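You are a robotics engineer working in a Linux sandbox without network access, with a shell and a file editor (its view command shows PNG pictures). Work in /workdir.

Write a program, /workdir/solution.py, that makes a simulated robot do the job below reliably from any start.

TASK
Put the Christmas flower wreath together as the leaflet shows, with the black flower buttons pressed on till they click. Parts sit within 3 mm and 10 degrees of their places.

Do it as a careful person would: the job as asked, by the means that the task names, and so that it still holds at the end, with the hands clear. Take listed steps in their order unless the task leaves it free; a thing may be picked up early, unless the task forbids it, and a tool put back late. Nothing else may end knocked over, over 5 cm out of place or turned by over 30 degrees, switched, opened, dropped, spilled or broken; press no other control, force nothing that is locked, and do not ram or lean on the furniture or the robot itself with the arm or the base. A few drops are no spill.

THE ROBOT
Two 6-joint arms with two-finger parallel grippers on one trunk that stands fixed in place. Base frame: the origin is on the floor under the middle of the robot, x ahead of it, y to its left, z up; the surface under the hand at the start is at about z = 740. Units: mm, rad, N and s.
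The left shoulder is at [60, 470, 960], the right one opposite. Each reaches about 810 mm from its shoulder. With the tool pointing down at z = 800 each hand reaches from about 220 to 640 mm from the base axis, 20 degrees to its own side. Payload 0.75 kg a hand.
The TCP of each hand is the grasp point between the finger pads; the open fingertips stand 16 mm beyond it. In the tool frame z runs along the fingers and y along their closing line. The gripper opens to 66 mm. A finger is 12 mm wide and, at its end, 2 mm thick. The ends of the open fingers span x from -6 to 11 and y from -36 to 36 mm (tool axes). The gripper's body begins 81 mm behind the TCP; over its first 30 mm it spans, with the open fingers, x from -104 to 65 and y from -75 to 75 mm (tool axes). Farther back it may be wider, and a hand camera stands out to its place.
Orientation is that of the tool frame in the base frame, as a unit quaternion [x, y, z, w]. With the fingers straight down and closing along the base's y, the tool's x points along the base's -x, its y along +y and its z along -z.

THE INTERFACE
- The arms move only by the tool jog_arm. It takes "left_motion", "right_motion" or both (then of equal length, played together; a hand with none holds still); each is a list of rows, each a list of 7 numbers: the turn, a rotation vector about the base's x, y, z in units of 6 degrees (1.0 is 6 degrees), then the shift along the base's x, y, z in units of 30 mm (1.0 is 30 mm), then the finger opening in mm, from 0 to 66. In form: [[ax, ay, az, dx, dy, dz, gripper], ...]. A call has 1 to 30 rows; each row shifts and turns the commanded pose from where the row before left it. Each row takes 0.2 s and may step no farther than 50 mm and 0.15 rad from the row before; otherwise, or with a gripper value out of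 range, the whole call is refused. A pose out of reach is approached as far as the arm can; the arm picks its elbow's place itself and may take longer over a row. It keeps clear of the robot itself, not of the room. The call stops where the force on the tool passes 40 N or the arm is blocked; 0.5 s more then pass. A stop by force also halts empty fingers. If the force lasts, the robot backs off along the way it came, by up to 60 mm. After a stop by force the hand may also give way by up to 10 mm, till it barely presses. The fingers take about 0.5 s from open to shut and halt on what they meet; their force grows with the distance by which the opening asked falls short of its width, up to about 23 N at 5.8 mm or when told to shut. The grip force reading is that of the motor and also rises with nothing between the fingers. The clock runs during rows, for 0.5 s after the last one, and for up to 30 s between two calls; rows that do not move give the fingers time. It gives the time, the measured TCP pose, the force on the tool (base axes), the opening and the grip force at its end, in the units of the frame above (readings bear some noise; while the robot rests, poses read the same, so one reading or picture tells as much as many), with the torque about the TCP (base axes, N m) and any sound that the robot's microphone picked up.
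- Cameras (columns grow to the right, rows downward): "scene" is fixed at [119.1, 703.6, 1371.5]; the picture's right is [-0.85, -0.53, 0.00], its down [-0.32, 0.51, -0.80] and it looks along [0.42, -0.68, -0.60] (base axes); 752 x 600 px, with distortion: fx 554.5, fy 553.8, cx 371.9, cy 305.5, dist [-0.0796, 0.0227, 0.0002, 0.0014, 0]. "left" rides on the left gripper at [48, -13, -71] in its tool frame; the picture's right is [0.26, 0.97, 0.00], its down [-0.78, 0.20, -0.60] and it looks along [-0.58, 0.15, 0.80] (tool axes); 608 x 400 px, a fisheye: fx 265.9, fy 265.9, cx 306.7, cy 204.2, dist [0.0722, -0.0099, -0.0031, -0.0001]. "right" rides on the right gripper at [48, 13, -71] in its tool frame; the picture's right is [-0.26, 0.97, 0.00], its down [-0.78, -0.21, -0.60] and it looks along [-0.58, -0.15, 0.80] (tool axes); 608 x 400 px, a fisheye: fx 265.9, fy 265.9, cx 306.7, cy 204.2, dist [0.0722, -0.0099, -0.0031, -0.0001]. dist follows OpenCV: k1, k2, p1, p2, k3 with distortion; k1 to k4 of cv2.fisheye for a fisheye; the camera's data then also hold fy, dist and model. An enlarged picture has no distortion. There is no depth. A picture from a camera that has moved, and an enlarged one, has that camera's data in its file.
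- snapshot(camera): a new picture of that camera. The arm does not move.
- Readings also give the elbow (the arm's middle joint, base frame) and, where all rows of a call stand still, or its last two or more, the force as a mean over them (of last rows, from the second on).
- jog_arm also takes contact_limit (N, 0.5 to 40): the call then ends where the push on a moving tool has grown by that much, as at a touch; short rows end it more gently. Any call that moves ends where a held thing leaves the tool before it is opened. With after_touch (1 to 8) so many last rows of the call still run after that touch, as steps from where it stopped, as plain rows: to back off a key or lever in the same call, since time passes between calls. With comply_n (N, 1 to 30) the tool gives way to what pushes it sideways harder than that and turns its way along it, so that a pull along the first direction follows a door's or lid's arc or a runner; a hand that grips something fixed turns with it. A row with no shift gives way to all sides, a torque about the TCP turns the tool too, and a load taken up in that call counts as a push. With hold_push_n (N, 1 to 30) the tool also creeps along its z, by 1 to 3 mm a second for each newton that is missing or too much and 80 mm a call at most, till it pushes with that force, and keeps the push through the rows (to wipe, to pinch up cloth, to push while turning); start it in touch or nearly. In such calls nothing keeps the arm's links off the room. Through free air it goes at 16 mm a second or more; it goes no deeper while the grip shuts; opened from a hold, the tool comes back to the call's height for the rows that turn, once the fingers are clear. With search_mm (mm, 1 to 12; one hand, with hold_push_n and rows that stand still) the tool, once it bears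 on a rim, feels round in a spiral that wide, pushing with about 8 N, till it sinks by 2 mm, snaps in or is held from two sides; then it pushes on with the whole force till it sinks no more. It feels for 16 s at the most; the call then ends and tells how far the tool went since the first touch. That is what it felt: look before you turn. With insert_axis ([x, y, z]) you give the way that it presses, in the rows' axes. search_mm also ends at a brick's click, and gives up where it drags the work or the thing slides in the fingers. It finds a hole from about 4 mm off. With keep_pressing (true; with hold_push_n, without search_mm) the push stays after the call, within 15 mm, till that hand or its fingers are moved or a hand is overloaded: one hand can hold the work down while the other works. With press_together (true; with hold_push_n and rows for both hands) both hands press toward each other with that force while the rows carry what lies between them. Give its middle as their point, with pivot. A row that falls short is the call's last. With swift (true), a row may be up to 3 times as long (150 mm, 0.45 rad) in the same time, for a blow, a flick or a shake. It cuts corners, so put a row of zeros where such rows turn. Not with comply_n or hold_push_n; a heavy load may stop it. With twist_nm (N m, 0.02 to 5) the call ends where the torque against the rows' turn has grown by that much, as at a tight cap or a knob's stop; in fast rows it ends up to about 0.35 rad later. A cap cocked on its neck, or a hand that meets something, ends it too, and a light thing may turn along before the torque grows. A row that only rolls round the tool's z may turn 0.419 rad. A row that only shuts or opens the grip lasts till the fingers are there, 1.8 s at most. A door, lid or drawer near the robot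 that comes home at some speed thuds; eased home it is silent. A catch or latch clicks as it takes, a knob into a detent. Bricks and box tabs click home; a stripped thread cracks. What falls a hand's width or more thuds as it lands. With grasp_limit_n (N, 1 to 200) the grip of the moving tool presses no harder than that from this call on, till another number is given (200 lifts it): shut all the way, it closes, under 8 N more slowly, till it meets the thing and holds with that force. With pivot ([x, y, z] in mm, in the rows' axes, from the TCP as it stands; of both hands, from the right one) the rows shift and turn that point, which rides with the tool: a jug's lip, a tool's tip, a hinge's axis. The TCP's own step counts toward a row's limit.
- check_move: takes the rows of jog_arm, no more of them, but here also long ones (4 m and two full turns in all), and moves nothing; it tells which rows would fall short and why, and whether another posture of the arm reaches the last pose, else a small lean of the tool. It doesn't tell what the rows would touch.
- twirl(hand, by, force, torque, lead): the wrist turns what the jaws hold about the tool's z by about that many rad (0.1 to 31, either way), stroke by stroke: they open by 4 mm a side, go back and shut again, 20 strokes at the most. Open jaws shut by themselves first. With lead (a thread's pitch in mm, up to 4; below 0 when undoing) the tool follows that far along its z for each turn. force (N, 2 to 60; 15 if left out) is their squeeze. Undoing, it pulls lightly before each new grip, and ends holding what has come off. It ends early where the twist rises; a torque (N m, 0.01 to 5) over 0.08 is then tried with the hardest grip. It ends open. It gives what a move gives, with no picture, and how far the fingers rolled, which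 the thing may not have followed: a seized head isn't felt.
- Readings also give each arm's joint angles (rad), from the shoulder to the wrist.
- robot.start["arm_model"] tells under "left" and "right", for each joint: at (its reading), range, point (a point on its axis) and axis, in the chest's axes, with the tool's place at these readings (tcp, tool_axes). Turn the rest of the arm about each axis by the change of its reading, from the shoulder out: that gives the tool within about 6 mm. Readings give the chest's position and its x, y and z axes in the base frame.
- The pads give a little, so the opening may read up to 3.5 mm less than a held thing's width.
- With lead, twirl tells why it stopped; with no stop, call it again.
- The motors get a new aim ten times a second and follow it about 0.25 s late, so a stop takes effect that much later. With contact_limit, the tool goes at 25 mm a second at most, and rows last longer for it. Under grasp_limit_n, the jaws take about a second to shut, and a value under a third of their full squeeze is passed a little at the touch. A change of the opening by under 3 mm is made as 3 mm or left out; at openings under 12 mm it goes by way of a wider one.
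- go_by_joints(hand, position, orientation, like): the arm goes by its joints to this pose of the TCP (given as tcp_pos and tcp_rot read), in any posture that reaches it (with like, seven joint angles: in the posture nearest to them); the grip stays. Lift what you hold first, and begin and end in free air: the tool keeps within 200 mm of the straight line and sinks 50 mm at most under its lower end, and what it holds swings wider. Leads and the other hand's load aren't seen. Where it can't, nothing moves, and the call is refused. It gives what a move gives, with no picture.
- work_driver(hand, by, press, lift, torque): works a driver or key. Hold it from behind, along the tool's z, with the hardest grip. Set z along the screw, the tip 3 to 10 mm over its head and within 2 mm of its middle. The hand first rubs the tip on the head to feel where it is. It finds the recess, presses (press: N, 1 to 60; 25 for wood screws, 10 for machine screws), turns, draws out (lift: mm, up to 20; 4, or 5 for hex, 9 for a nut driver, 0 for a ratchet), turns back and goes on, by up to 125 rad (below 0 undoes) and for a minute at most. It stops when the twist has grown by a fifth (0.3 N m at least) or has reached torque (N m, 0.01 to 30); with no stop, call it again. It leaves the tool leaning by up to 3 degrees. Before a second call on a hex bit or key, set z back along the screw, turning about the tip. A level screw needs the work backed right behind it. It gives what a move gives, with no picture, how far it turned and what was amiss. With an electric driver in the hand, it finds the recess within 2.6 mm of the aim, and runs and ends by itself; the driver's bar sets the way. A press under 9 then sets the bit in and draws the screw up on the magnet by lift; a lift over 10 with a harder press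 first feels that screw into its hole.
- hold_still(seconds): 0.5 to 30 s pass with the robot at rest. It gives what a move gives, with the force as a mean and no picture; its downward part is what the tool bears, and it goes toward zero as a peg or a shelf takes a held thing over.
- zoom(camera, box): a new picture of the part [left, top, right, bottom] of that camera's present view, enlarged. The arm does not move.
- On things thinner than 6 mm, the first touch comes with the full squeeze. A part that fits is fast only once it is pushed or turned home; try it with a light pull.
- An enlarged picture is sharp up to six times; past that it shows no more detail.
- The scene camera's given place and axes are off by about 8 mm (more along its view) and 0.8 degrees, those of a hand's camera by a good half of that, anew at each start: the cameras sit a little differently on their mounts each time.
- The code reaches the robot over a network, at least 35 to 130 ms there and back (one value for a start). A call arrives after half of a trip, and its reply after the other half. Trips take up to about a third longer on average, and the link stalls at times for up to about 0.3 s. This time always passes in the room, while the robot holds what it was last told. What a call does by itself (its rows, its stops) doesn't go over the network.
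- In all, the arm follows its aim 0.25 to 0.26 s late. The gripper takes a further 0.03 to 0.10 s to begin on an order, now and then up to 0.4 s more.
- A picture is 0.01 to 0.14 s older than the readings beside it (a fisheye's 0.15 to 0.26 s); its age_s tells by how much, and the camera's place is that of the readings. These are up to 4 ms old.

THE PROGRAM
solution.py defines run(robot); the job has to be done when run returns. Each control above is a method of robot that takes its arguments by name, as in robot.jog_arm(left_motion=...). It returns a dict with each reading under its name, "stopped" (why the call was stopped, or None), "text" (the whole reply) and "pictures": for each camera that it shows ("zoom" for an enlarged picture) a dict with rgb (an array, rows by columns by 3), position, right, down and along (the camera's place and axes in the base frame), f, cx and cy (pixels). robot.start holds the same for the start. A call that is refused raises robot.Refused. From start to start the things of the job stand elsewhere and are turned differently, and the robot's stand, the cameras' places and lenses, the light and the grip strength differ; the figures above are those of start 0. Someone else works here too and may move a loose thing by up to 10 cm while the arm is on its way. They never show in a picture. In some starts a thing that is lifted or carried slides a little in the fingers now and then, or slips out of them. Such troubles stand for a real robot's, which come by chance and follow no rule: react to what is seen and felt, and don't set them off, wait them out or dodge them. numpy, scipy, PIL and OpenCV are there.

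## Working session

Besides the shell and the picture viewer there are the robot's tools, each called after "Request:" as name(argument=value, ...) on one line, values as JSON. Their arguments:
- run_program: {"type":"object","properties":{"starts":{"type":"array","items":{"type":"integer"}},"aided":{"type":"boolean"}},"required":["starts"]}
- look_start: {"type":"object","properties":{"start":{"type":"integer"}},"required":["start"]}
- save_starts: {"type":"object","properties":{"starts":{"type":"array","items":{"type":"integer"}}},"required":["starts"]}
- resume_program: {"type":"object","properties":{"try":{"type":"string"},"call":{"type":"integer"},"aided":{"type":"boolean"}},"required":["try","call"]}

Start 0 reads:
time_s: 0.0
left_tcp_pos: [288.1, 36.6, 1053.2]
left_tcp_rot: [0.0, 1.0, 0.006, -0.003]
left_wrist_force: [0.5, -0.1, 0.0]
left_moment: [0.0, 0.02, 0.01]
left_finger_gap: 66.0
left_gripper_force: 0.2
left_joint angles: [1.087, 0.511, 0.0, 0.857, 0.0, 1.787, 1.086]
left_elbow: [152.0, 294.0, 1193.0]
right_tcp_pos: [435.1, -341.6, 993.2]
right_tcp_rot: [-0.001, 1.0, -0.002, -0.006]
right_wrist_force: [-0.3, 0.0, 0.5]
right_moment: [0.0, 0.05, -0.01]
right_finger_gap: 66.0
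right_gripper_force: 0.2
right_joint angles: [0.328, 0.152, 0.0, 1.602, 0.002, 1.401, 0.325]
right_elbow: [159.2, -435.7, 1248.0]
chest position: [-0.1, 0.1, 960.0]
chest axes: [[1.0, 0.0, 0.0], [0.0, 1.0, 0.0], [0.0, 0.0, 1.0]]
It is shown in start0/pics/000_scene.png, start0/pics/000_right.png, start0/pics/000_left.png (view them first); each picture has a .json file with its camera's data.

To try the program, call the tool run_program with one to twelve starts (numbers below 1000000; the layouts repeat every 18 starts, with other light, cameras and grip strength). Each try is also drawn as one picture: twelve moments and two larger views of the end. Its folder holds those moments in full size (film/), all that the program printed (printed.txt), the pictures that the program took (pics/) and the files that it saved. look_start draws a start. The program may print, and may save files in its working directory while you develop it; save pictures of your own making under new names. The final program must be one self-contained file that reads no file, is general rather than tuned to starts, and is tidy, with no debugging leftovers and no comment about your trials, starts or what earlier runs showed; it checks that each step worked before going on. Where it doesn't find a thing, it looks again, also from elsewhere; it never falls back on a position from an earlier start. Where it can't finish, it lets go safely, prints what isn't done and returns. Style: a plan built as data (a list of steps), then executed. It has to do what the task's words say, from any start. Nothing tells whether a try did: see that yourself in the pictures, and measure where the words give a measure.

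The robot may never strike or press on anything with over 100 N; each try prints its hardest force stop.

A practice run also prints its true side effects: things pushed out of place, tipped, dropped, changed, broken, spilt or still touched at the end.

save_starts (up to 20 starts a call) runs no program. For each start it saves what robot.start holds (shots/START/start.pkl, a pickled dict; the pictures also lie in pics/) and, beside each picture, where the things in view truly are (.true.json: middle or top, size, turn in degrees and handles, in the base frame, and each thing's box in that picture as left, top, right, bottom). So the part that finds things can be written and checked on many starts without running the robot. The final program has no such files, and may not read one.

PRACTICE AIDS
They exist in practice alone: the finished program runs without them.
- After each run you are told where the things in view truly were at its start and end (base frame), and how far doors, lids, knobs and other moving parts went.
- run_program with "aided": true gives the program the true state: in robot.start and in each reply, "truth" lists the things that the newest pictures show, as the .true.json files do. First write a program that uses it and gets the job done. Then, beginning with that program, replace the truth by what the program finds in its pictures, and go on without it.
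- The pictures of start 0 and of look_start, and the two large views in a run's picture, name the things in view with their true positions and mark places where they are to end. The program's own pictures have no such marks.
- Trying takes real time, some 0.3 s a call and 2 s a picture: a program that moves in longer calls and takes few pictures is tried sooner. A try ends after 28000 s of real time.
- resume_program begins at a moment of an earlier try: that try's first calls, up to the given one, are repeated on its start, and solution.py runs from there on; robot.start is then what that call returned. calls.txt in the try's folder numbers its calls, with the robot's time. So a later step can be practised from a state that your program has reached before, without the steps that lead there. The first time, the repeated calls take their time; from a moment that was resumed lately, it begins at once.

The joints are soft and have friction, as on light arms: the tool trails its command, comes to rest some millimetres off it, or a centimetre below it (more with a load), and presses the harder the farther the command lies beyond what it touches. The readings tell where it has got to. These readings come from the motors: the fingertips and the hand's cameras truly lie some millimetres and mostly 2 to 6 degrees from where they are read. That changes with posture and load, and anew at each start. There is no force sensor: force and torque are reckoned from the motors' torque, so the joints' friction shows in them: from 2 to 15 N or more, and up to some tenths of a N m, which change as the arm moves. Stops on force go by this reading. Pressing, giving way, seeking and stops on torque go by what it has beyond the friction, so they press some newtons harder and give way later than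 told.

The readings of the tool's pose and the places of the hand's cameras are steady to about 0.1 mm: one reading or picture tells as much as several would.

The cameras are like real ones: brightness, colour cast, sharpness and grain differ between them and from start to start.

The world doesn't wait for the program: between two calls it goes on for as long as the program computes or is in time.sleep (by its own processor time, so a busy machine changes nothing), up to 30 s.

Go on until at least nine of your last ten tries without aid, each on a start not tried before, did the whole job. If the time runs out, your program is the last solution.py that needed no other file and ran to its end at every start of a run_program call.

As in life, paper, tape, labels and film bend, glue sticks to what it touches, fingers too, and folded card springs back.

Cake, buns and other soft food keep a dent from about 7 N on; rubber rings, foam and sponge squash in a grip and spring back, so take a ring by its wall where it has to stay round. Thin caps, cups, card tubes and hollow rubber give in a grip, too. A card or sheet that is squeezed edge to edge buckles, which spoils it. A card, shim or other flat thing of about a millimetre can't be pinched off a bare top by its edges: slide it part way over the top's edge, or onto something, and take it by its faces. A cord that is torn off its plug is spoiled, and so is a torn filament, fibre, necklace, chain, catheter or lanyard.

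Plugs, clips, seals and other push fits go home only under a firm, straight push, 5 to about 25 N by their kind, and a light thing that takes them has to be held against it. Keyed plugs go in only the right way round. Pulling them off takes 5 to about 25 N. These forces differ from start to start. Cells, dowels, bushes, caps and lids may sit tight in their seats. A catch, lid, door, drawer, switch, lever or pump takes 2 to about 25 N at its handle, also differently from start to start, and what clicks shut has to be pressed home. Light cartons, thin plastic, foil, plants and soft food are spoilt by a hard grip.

```bash
cd /workdir; ls -laR . | head -50; cat start0/pics/*.json; nproc; free -g; python3 -c "import cv2, scipy, numpy; print(cv2.__version__, scipy.__version__, numpy.__version__)"
```

```text
.:
total 16
drwxr-xr-x  4 agent agent 4096 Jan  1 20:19 .
drwxr-xr-x 22 root  root  4096 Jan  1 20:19 ..
drwxr-xr-x  2 agent agent 4096 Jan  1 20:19 pics
drwxr-xr-x  3 agent agent 4096 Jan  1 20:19 start0

./pics:
total 8
drwxr-xr-x 2 agent agent 4096 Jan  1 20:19 .
drwxr-xr-x 4 agent agent 4096 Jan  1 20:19 ..

./start0:
total 12
drwxr-xr-x 3 agent agent 4096 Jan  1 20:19 .
drwxr-xr-x 4 agent agent 4096 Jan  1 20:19 ..
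drwxr-xr-x 2 agent agent 4096 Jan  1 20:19 pics

./start0/pics:
total 1420
drwxr-xr-x 2 agent agent   4096 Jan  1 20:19 .
drwxr-xr-x 3 agent agent   4096 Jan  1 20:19 ..
-rw-r--r-- 1 agent agent    273 Jan  1  1970 000_left.json
-rw-r--r-- 1 agent agent 378956 Jan  1  1970 000_left.png
-rw-r--r-- 1 agent agent    276 Jan  1  1970 000_right.json
-rw-r--r-- 1 agent agent 358671 Jan  1  1970 000_right.png
-rw-r--r-- 1 agent agent    273 Jan  1  1970 000_scene.json
-rw-r--r-- 1 agent agent 689711 Jan  1  1970 000_scene.png
{"position": [240.1, 24.6, 1123.9], "right": [-0.2551, 0.9668, 0.0123], "down": [0.7798, 0.1981, 0.5939], "along": [0.5717, 0.1611, -0.8045], "f": 265.9, "cx": 306.7, "cy": 204.2, "fy": 265.9, "dist": [0.0722, -0.0099, -0.0031, -0.0001], "model": "fisheye", "age_s": 0.213}{"position": [388.3, -329.9, 1064.7], "right": [0.2538, 0.9672, -0.0078], "down": [0.7838, -0.201, 0.5876], "along": [0.5667, -0.1551, -0.8091], "f": 265.9, "cx": 306.7, "cy": 204.2, "fy": 265.9, "dist": [0.0722, -0.0099, -0.0031, -0.0001], "model": "fisheye", "age_s": 0.215}{"position": [119.1, 703.6, 1371.5], "right": [-0.8496, -0.5275, 0.0], "down": [-0.3184, 0.5128, -0.7973], "along": [0.4206, -0.6774, -0.6036], "f": 554.5, "cx": 371.9, "cy": 305.5, "fy": 553.8, "dist": [-0.0796, 0.0227, 0.0002, 0.0014, 0], "model": "radial", "age_s": 0.1}2
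               total        used        free      shared  buff/cache   available
Mem:               3           0           3           0           0           3
Swap:              0           0           0
4.12.0 1.16.1 2.3.5
```

View /workdir/start0/pics/000_scene.png

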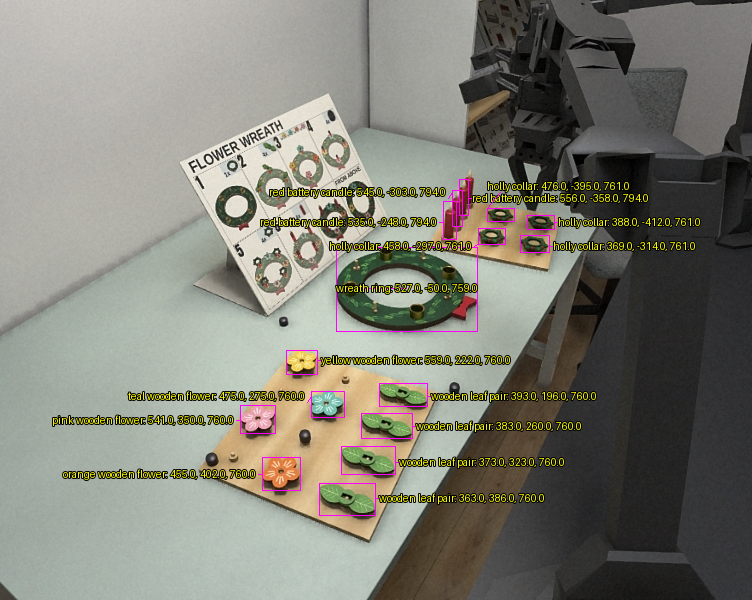

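View /workdir/start0/pics/000_right.png

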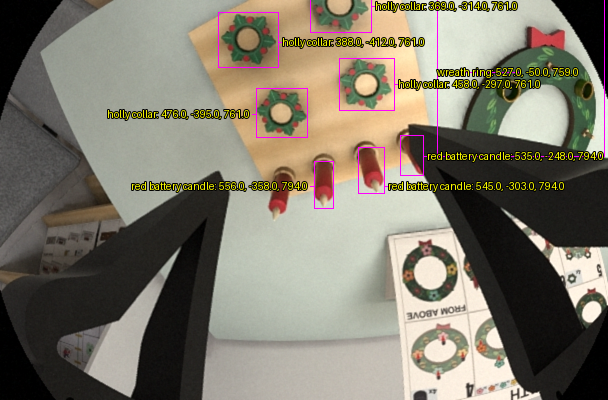

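View /workdir/start0/pics/000_left.png

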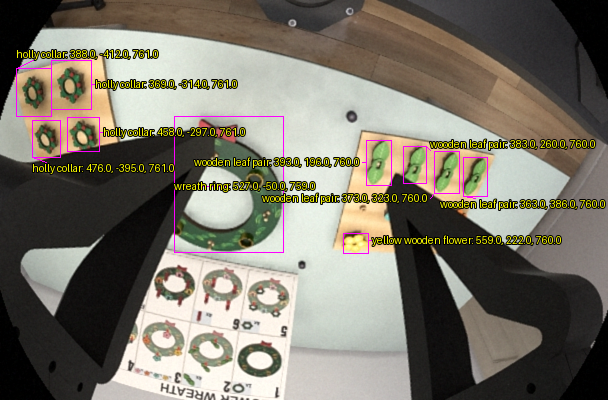

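```bash
cd /workdir; cat > solution.py <<'EOF'
import numpy as np, pickle
from PIL import Image
def run(robot):
    print(robot.start.keys())
    print(robot.start["text"])
    print(robot.start["arm_model"])
    for t in robot.start.get("truth", []): print(t)
    for i,b in enumerate([[170,80,400,320],[175,130,300,250],[260,90,385,210],[220,200,345,320],[290,150,415,270],[330,230,490,340],[420,160,570,280],[190,330,330,500],[300,360,470,540]]):
        r=robot.zoom(camera="scene",box=b)
        print(r["text"])
        p=r["pictures"]["zoom"]
        print({k:v for k,v in p.items() if k!="rgb"}, p["rgb"].shape)
    for b in [[90,240,300,400],[160,110,300,260]]:
        r=robot.zoom(camera="left",box=b)
        p=r["pictures"]["zoom"]
        print({k:v for k,v in p.items() if k!="rgb"}, p["rgb"].shape)
EOF
```

```text
(no output)
```

Request:
run_program(starts=[0], aided=true)

```text
start 0: the program ran to its end; ended at 1 s after 11 calls; force stops 0; side effects: none; picture: runs/001_start0/film.png
truly, at the start (base frame, mm): wreath ring middle [527.0, -50.0, 759.0], turned -88.0 degrees; wooden leaf pair middle [363.0, 386.0, 760.0], turned -171.0 degrees; pink wooden flower middle [541.0, 350.0, 760.0], turned 99.0 degrees; holly collar middle [369.0, -314.0, 761.0], turned 131.0 degrees; red battery candle middle [535.0, -248.0, 794.0], turned 101.0 degrees; wooden leaf pair middle [373.0, 323.0, 760.0], turned -171.0 degrees; orange wooden flower middle [455.0, 402.0, 760.0], turned 124.0 degrees; holly collar middle [388.0, -412.0, 761.0], turned 131.0 degrees; red battery candle middle [545.0, -303.0, 794.0], turned 101.0 degrees; wooden leaf pair middle [383.0, 260.0, 760.0], turned -171.0 degrees; teal wooden flower middle [475.0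, 275.0, 760.0], turned 149.0 degrees; holly collar middle [458.0, -297.0, 761.0], turned 131.0 degrees; red battery candle middle [556.0, -358.0, 794.0], turned 101.0 degrees; wooden leaf pair middle [393.0, 196.0, 760.0], turned -171.0 degrees; yellow wooden flower middle [559.0, 222.0, 760.0], turned 174.0 degrees; holly collar middle [476.0, -395.0, 761.0], turned 131.0 degrees
truly, at the end (base frame, mm): wreath ring middle [527.0, -50.0, 759.0], turned -88.0 degrees; wooden leaf pair middle [363.0, 386.0, 760.0], turned -171.0 degrees; pink wooden flower middle [541.0, 350.0, 760.0], turned 99.0 degrees; holly collar middle [369.0, -314.0, 761.0], turned 131.0 degrees; red battery candle middle [535.0, -248.0, 794.0], turned 101.0 degrees; wooden leaf pair middle [373.0, 323.0, 760.0], turned -171.0 degrees; orange wooden flower middle [455.0, 402.0, 760.0], turned 124.0 degrees; holly collar middle [388.0, -412.0, 761.0], turned 131.0 degrees; red battery candle middle [545.0, -303.0, 794.0], turned 101.0 degrees; wooden leaf pair middle [383.0, 260.0, 760.0], turned -171.0 degrees; teal wooden flower middle [475.0, 275.0, 760.0], turned 149.0 degrees; holly collar middle [458.0, -297.0, 761.0], turned 131.0 degrees; red battery candle middle [556.0, -358.0, 794.0], turned 101.0 degrees; wooden leaf pair middle [393.0, 196.0, 760.0], turned -171.0 degrees; yellow wooden flower middle [559.0, 222.0, 760.0], turned 174.0 degrees; holly collar middle [476.0, -395.0, 761.0], turned 131.0 degrees
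on': array([ 119.1,  703.6, 1371.5]), 'right': array([-0.8496, -0.5275,  0.    ]), 'down': array([-0.3184,  0.5128, -0.7973]), 'along': array([ 0.4206, -0.6774, -0.6036]), 'f': 2692.2, 'cx': 620.5, 'cy': 1064.2, 'age_s': 0.067} (599, 752, 3)
4.94 times; it has an f, cx and cy of its own
{'position': array([ 119.1,  703.6, 1371.5]), 'right': array([-0.8496, -0.5275,  0.    ]), 'down': array([-0.3184,  0.5128, -0.7973]), 'along': array([ 0.4206, -0.6774, -0.6036]), 'f': 2738.2, 'cx': 821.1, 'cy': 526.9, 'age_s': 0.1} (599, 752, 3)
4.93 times; it has an f, cx and cy of its own
{'position': array([ 119.1,  703.6, 1371.5]), 'right': array([-0.8496, -0.5275,  0.    ]), 'down': array([-0.3184,  0.5128, -0.7973]), 'along': array([ 0.4206, -0.6774, -0.6036]), 'f': 2734.3, 'cx': 473.0, 'cy': 774.5, 'age_s': 0.076} (599, 752, 3)
4.68 times; it has an f, cx and cy of its own
{'position': array([ 119.1,  703.6, 1371.5]), 'right': array([-0.8496, -0.5275,  0.    ]), 'down': array([-0.3184,  0.5128, -0.7973]), 'along': array([ 0.4206, -0.6774, -0.6036]), 'f': 2596.0, 'cx': 196.5, 'cy': 396.1, 'age_s': 0.11} (599, 752, 3)
4.90 times; it has an f, cx and cy of its own
{'position': array([ 119.1,  703.6, 1371.5]), 'right': array([-0.8496, -0.5275,  0.    ]), 'down': array([-0.3184,  0.5128, -0.7973]), 'along': array([ 0.4206, -0.6774, -0.6036]), 'f': 2716.9, 'cx': -234.0, 'cy': 724.3, 'age_s': 0.076} (599, 752, 3)
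3.45 times; it has an f, cx and cy of its own
{'position': array([ 119.1,  703.6, 1371.5]), 'right': array([-0.8496, -0.5275,  0.    ]), 'down': array([-0.3184,  0.5128, -0.7973]), 'along': array([ 0.4206, -0.6774, -0.6036]), 'f': 1910.7, 'cx': 767.8, 'cy': -84.6, 'age_s': 0.12} (599, 752, 3)
3.26 times; it has an f, cx and cy of its own
{'position': array([ 119.1,  703.6, 1371.5]), 'right': array([-0.8496, -0.5275,  0.    ]), 'down': array([-0.3184,  0.5128, -0.7973]), 'along': array([ 0.4206, -0.6774, -0.6036]), 'f': 1806.6, 'cx': 333.1, 'cy': -178.0, 'age_s': 0.096} (599, 752, 3)
{'position': array([ 240. ,   24.6, 1123.8]), 'right': array([-0.255 ,  0.9668,  0.0125]), 'down': array([0.7799, 0.198 , 0.5939]), 'along': array([ 0.5717,  0.1613, -0.8045]), 'f': 497.5, 'cx': 620.4, 'cy': -10.2, 'age_s': 0.186} (608, 608, 3)
{'position': array([ 240. ,   24.6, 1123.7]), 'right': array([-0.255 ,  0.9668,  0.0125]), 'down': array([0.7799, 0.198 , 0.5939]), 'along': array([ 0.5717,  0.1613, -0.8045]), 'f': 962.2, 'cx': 616.2, 'cy': 385.2, 'age_s': 0.186} (608, 608, 3)
```

Request:
save_starts(starts=[0,1,2,3,4,5,6,7,8,9,10,11,12,13,14,15,16,17])

```text
shots/0: start.pkl, pics/000_scene.true.json, pics/000_right.true.json, pics/000_left.true.json
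shots/1: start.pkl, pics/000_scene.true.json, pics/000_right.true.json, pics/000_left.true.json
shots/2: start.pkl, pics/000_scene.true.json, pics/000_right.true.json, pics/000_left.true.json
shots/3: start.pkl, pics/000_scene.true.json, pics/000_right.true.json, pics/000_left.true.json
shots/4: start.pkl, pics/000_scene.true.json, pics/000_right.true.json, pics/000_left.true.json
shots/5: start.pkl, pics/000_scene.true.json, pics/000_right.true.json, pics/000_left.true.json
shots/6: start.pkl, pics/000_scene.true.json, pics/000_right.true.json, pics/000_left.true.json
shots/7: start.pkl, pics/000_scene.true.json, pics/000_right.true.json, pics/000_left.true.json
shots/8: start.pkl, pics/000_scene.true.json, pics/000_right.true.json, pics/000_left.true.json
shots/9: start.pkl, pics/000_scene.true.json, pics/000_right.true.json, pics/000_left.true.json
shots/10: start.pkl, pics/000_scene.true.json, pics/000_right.true.json, pics/000_left.true.json
shots/11: start.pkl, pics/000_scene.true.json, pics/000_right.true.json, pics/000_left.true.json
shots/12: start.pkl, pics/000_scene.true.json, pics/000_right.true.json, pics/000_left.true.json
shots/13: start.pkl, pics/000_scene.true.json, pics/000_right.true.json, pics/000_left.true.json
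shots/14: start.pkl, pics/000_scene.true.json, pics/000_right.true.json, pics/000_left.true.json
shots/15: start.pkl, pics/000_scene.true.json, pics/000_right.true.json, pics/000_left.true.json
shots/16: start.pkl, pics/000_scene.true.json, pics/000_right.true.json, pics/000_left.true.json
shots/17: start.pkl, pics/000_scene.true.json, pics/000_right.true.json, pics/000_left.true.json
```

```bash
cd /workdir; ls -R runs/001_start0; cat runs/001_start0/printed.txt | head -60; cat shots/0/pics/000_scene.true.json
```

```text
runs/001_start0:
calls.txt
film
film.png
pics
printed.txt
solution.py

runs/001_start0/film:
00_0s.png
01_0s.png
02_0s.png
03_0s.png
04_0s.png
05_0s.png
06_1s.png
07_1s.png
08_1s.png
09_1s.png
10_1s.png
11_1s.png

runs/001_start0/pics:
000_left.json
000_left.png
000_right.json
000_right.png
000_scene.json
000_scene.png
001_zoom.json
001_zoom.png
002_zoom.json
002_zoom.png
003_zoom.json
003_zoom.png
004_zoom.json
004_zoom.png
005_zoom.json
005_zoom.png
006_zoom.json
006_zoom.png
007_zoom.json
007_zoom.png
008_zoom.json
008_zoom.png
009_zoom.json
009_zoom.png
010_zoom.json
010_zoom.png
011_zoom.json
011_zoom.png
dict_keys(['stopped', 'text', 'time_s', 'left_tcp_pos', 'left_tcp_rot', 'left_wrist_force', 'left_moment', 'left_finger_gap', 'left_gripper_force', 'left_joint angles', 'left_elbow', 'right_tcp_pos', 'right_tcp_rot', 'right_wrist_force', 'right_moment', 'right_finger_gap', 'right_gripper_force', 'right_joint angles', 'right_elbow', 'chest position', 'chest axes', 'truth', 'pictures', 'arm_model'])
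time_s: 0.0
left_tcp_pos: [288.1, 36.6, 1053.2]
left_tcp_rot: [0.0, 1.0, 0.006, -0.003]
left_wrist_force: [0.5, -0.1, 0.0]
left_moment: [0.0, 0.02, 0.01]
left_finger_gap: 66.0
left_gripper_force: 0.2
left_joint angles: [1.087, 0.511, 0.0, 0.857, 0.0, 1.787, 1.086]
left_elbow: [152.0, 294.0, 1193.0]
right_tcp_pos: [435.1, -341.6, 993.2]
right_tcp_rot: [-0.001, 1.0, -0.002, -0.006]
right_wrist_force: [-0.3, 0.0, 0.5]
right_moment: [0.0, 0.05, -0.01]
right_finger_gap: 66.0
right_gripper_force: 0.2
right_joint angles: [0.328, 0.152, 0.0, 1.602, 0.002, 1.401, 0.325]
right_elbow: [159.2, -435.7, 1248.0]
chest position: [-0.1, 0.1, 960.0]
chest axes: [[1.0, 0.0, 0.0], [0.0, 1.0, 0.0], [0.0, 0.0, 1.0]]
{'left': {'at': [1.08664, 0.51103, 0.0, 0.85783, -0.00017, 1.78739, 1.0849], 'range': [[-3.05433, 3.05433], [-1.81514, 1.22173], [0.0, 0.0], [0.03491, 3.10669], [-3.05433, 3.05433], [-1.8326, 2.19911], [-3.05433, 3.05433]], 'point': [[60.0, 470.0, -48.0], [60.0, 470.0, 0.0], [60.0, 470.0, 0.0], [152.5, 294.2, 232.6], [243.7, 120.8, 272.7], [289.3, 34.1, 292.8], [288.6, 35.4, 188.0]], 'axis': [[0.0, 0.0, -1.0], [0.8851, 0.4655, 0.0], [0.0, 0.0, 0.0], [0.8851, 0.4655, 0.0], [-0.456, 0.8671, -0.2007], [0.885, 0.4655, 0.0001], [0.0067, -0.0129, 0.9999]], 'slides': [False, False, False, False, False, False, False], 'tcp': [288.0, 36.6, 93.0], 'tool_axes': [[-1.0, 0.0009, 0.0059], [0.0009, 0.9999, 0.0129], [-0.0059, 0.0129, -0.9999]]}, 'right': {'at': [0.32899, 0.15167, 0.0, 1.60221, 0.0014, 1.40115, 0.3255], 'range': [[-3.05433, 3.05433], [-1.81514, 1.22173], [0.0, 0.0], [0.03491, 3.10669], [-3.05433, 3.05433], [-1.8326, 2.19911], [-3.05433, 3.05433]], 'point': [[60.0, -470.0, -48.1], [60.0, -470.0, 0.0], [60.0, -470.0, 0.0], [158.6, -436.3, 287.6], [344.7, -372.8, 251.1], [437.8, -341.1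, 232.9], [436.4, -341.4, 128.2]], 'axis': [[0.0, 0.0, 1.0], [-0.323, 0.9464, 0.0], [0.0, 0.0, 0.0], [-0.323, 0.9464, 0.0], [0.9306, 0.3176, -0.1821], [-0.3228, 0.9465, 0.0014], [-0.0133, -0.0031, -0.9999]], 'slides': [False, False, False, False, False, False, False], 'tcp': [435.2, -341.7, 33.2], 'tool_axes': [[-0.9999, -0.0024, 0.0125], [-0.0025, 1.0, -0.0031], [-0.0125, -0.0031, -0.9999]]}}
{'name': 'wreath ring', 'centre': [527.0, -50.0, 759.0], 'size': [245.0, 267.0, 37.0], 'yaw': -88.0, 'tilt': 0, 'foot_top_z': [740.0, 777.0]}
{'name': 'wooden leaf pair', 'centre': [363.0, 386.0, 760.0], 'size': [77.0, 26.0, 8.0], 'yaw': -171.0, 'tilt': 0, 'foot_top_z': [756.0, 764.0]}
{'name': 'pink wooden flower', 'centre': [541.0, 350.0, 760.0], 'size': [47.0, 48.0, 8.0], 'yaw': 99.0, 'tilt': 0, 'foot_top_z': [756.0, 764.0]}
{'name': 'holly collar', 'centre': [369.0, -314.0, 761.0], 'size': [59.0, 51.0, 10.0], 'yaw': 131.0, 'tilt': 0, 'foot_top_z': [756.0, 766.0]}
{'name': 'red battery candle', 'centre': [535.0, -248.0, 794.0], 'size': [21.0, 21.0, 93.0], 'yaw': 101.0, 'tilt': 0, 'foot_top_z': [748.0, 841.0]}
{'name': 'wooden leaf pair', 'centre': [373.0, 323.0, 760.0], 'size': [77.0, 26.0, 8.0], 'yaw': -171.0, 'tilt': 0, 'foot_top_z': [756.0, 764.0]}
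{'name': 'orange wooden flower', 'centre': [455.0, 402.0, 760.0], 'size': [47.0, 48.0, 8.0], 'yaw': 124.0, 'tilt': 0, 'foot_top_z': [756.0, 764.0]}
{'name': 'holly collar', 'centre': [388.0, -412.0, 761.0], 'size': [59.0, 51.0, 10.0], 'yaw': 131.0, 'tilt': 0, 'foot_top_z': [756.0, 766.0]}
{'name': 'red battery candle', 'centre': [545.0, -303.0, 794.0], 'size': [21.0, 21.0, 93.0], 'yaw': 101.0, 'tilt': 0, 'foot_top_z': [748.0, 841.0]}
{'name': 'wooden leaf pair', 'centre': [383.0, 260.0, 760.0], 'size': [77.0, 26.0, 8.0], 'yaw': -171.0, 'tilt': 0, 'foot_top_z': [756.0, 764.0]}
{'name': 'teal wooden flower', 'centre': [475.0, 275.0, 760.0], 'size': [47.0, 48.0, 8.0], 'yaw': 149.0, 'tilt': 0, 'foot_top_z': [756.0, 764.0]}
{'name': 'holly collar', 'centre': [458.0, -297.0, 761.0], 'size': [59.0, 51.0, 10.0], 'yaw': 131.0, 'tilt': 0, 'foot_top_z': [756.0, 766.0]}
{'name': 'red battery candle', 'centre': [556.0, -358.0, 794.0], 'size': [21.0, 21.0, 93.0], 'yaw': 101.0, 'tilt': 0, 'foot_top_z': [748.0, 841.0]}
{'name': 'wooden leaf pair', 'centre': [393.0, 196.0, 760.0], 'size': [77.0, 26.0, 8.0], 'yaw': -171.0, 'tilt': 0, 'foot_top_z': [756.0, 764.0]}
{'name': 'yellow wooden flower', 'centre': [559.0, 222.0, 760.0], 'size': [47.0, 48.0, 8.0], 'yaw': 174.0, 'tilt': 0, 'foot_top_z': [756.0, 764.0]}
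{'name': 'holly collar', 'centre': [476.0, -395.0, 761.0], 'size': [59.0, 51.0, 10.0], 'yaw': 131.0, 'tilt': 0, 'foot_top_z': [756.0, 766.0]}
2.43 times; it has an f, cx and cy of its own
{'position': array([ 119.1,  703.6, 1371.5]), 'right': array([-0.8496, -0.5275,  0.    ]), 'down': array([-0.3184,  0.5128, -0.7973]), 'along': array([ 0.4206, -0.6774, -0.6036]), 'f': 1349.9, 'cx': 593.5, 'cy': 563.2, 'age_s': 0.113} (599, 752, 3)
4.86 times; it has an f, cx and cy of its own
{'position': array([ 119.1,  703.6, 1371.5]), 'right': array([-0.8496, -0.5275,  0.    ]), 'down': array([-0.3184,  0.5128, -0.7973]), 'along': array([ 0.4206, -0.6774, -0.6036]), 'f': 2692.2, 'cx': 1038.5, 'cy': 869.6, 'age_s': 0.09} (599, 752, 3)
4.86 times; it has an f, cx and cy of its own
{'position': array([ 119.1,  703.6, 1371.5]), 'right': array([-0.8496, -0.5275,  0.    ]), 'down': array([-0.3184,  0.5128, -0.7973]), 'along': array([ 0.4206, -0.6774, -0.6036]), 'f': 2692.2, 'cx': 620.5, 'cy': 1064.2, 'age_s': 0.067} (599, 752, 3)
4.94 times; it has an f, cx and cy of its own
{'position': array([ 119.1,  703.6, 1371.5]), 'right': array([-0.8496, -0.5275,  0.    ]), 'down': array([-0.3184,  0.5128, -0.7973]), 'along': array([ 0.4206, -0.6774, -0.6036]), 'f': 2738.2, 'cx': 821.1, 'cy': 526.9, 'age_s': 0.1} (599, 752, 3)
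4.93 times; it has an f, cx and cy of its own
{'position': array([ 119.1,  703.6, 1371.5]), 'right': array([-0.8496, -0.5275,  0.    ]), 'down': array([-0.3184,  0.5128, -0.7973]), 'along': array([ 0.4206, -0.6774, -0.6036]), 'f': 2734.3, 'cx': 473.0, 'cy': 774.5, 'age_s': 0.076} (599, 752, 3)
4.68 times; it has an f, cx and cy of its own
{'position': array([ 119.1,  703.6, 1371.5]), 'right': array([-0.8496, -0.5275,  0.    ]), 'down': array([-0.3184,  0.5128, -0.7973]), 'along': array([ 0.4206, -0.6774, -0.6036]), 'f': 2596.0, 'cx': 196.5, 'cy': 396.1, 'age_s': 0.11} (599, 752, 3)
4.90 times; it has an f, cx and cy of its own
{'position': array([ 119.1,  703.6, 1371.5]), 'right': array([-0.8496, -0.5275,  0.    ]), 'down': array([-0.3184,  0.5128, -0.7973]), 'along': array([ 0.4206, -0.6774, -0.6036]), 'f': 2716.9, 'cx': -234.0, 'cy': 724.3, 'age_s': 0.076} (599, 752, 3)
3.45 times; it has an f, cx and cy of its own
{'position': array([ 119.1,  703.6, 1371.5]), 'right': array([-0.8496, -0.5275,  0.    ]), 'down': array([-0.3184,  0.5128, -0.7973]), 'along': array([ 0.4206, -0.6774, -0.6036]), 'f': 1910.7, 'cx': 767.8, 'cy': -84.6, 'age_s': 0.12} (599, 752, 3)
3.26 times; it has an f, cx and cy of its own
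{'position': array([ 119.1,  703.6, 1371.5]), 'right': array([-0.8496, -0.5275,  0.    ]), 'down': array([-0.3184,  0.5128, -0.7973]), 'along': array([ 0.4206, -0.6774, -0.6036]), 'f': 1806.6, 'cx': 333.1, 'cy': -178.0, 'age_s': 0.096} (599, 752, 3)
{'position': array([ 240. ,   24.6, 1123.8]), 'right': array([-0.255 ,  0.9668,  0.0125]), 'down': array([0.7799, 0.198 , 0.5939]), 'along': array([ 0.5717,  0.1613, -0.8045]), 'f': 497.5, 'cx': 620.4, 'cy': -10.2, 'age_s': 0.186} (608, 608, 3)
{'position': array([ 240. ,   24.6, 1123.7]), 'right': array([-0.255 ,  0.9668,  0.0125]), 'down': array([0.7799, 0.198 , 0.5939]), 'along': array([ 0.5717,  0.1613, -0.8045]), 'f': 962.2, 'cx': 616.2, 'cy': 385.2, 'age_s': 0.186} (608, 608, 3)
{"time_s": 0.0, "things": [{"name": "wreath ring", "centre": [527.0, -50.0, 759.0], "size": [245.0, 267.0, 37.0], "yaw": -88.0, "tilt": 0, "foot_top_z": [740.0, 777.0], "box": [336, 247, 477, 331]}, {"name": "wooden leaf pair", "centre": [363.0, 386.0, 760.0], "size": [77.0, 26.0, 8.0], "yaw": -171.0, "tilt": 0, "foot_top_z": [756.0, 764.0], "box": [319, 483, 375, 515]}, {"name": "pink wooden flower", "centre": [541.0, 350.0, 760.0], "size": [47.0, 48.0, 8.0], "yaw": 99.0, "tilt": 0, "foot_top_z": [756.0, 764.0], "box": [240, 405, 275, 433]}, {"name": "holly collar", "centre": [369.0, -314.0, 761.0], "size": [59.0, 51.0, 10.0], "yaw": 131.0, "tilt": 0, "foot_top_z": [756.0, 766.0], "box": [520, 235, 549, 252]}, {"name": "red battery candle", "centre": [535.0, -248.0, 794.0], "size": [21.0, 21.0, 93.0], "yaw": 101.0, "tilt": 0, "foot_top_z": [748.0, 841.0], "box": [443, 201, 456, 239]}, {"name": "wooden leaf pair", "centre": [373.0, 323.0, 760.0], "size": [77.0, 26.0, 8.0], "yaw": -171.0, "tilt": 0, "foot_top_z": [756.0, 764.0], "box": [341, 446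, 395, 474]}, {"name": "orange wooden flower", "centre": [455.0, 402.0, 760.0], "size": [47.0, 48.0, 8.0], "yaw": 124.0, "tilt": 0, "foot_top_z": [756.0, 764.0], "box": [262, 457, 300, 490]}, {"name": "holly collar", "centre": [388.0, -412.0, 761.0], "size": [59.0, 51.0, 10.0], "yaw": 131.0, "tilt": 0, "foot_top_z": [756.0, 766.0], "box": [527, 215, 554, 229]}, {"name": "red battery candle", "centre": [545.0, -303.0, 794.0], "size": [21.0, 21.0, 93.0], "yaw": 101.0, "tilt": 0, "foot_top_z": [748.0, 841.0], "box": [452, 190, 462, 226]}, {"name": "wooden leaf pair", "centre": [383.0, 260.0, 760.0], "size": [77.0, 26.0, 8.0], "yaw": -171.0, "tilt": 0, "foot_top_z": [756.0, 764.0], "box": [361, 413, 412, 438]}, {"name": "teal wooden flower", "centre": [475.0, 275.0, 760.0], "size": [47.0, 48.0, 8.0], "yaw": 149.0, "tilt": 0, "foot_top_z": [756.0, 764.0], "box": [311, 391, 344, 417]}, {"name": "holly collar", "centre": [458.0, -297.0, 761.0], "size": [59.0, 51.0, 10.0], "yaw": 131.0, "tilt": 0, "foot_top_z": [756.0, 766.0], "box": [478, 228, 505, 244]}, {"name": "red battery candle", "centre": [556.0, -358.0, 794.0], "size": [21.0, 21.0, 93.0], "yaw": 101.0, "tilt": 0, "foot_top_z": [748.0, 841.0], "box": [459, 179, 468, 215]}, {"name": "wooden leaf pair", "centre": [393.0, 196.0, 760.0], "size": [77.0, 26.0, 8.0], "yaw": -171.0, "tilt": 0, "foot_top_z": [756.0, 764.0], "box": [379, 383, 427, 406]}, {"name": "yellow wooden flower", "centre": [559.0, 222.0, 760.0], "size": [47.0, 48.0, 8.0], "yaw": 174.0, "tilt": 0, "foot_top_z": [756.0, 764.0], "box": [286, 350, 317, 374]}, {"name": "holly collar", "centre": [476.0, -395.0, 761.0], "size": [59.0, 51.0, 10.0], "yaw": 131.0, "tilt": 0, "foot_top_z": [756.0, 766.0], "box": [487, 208, 514, 221]}]}
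```

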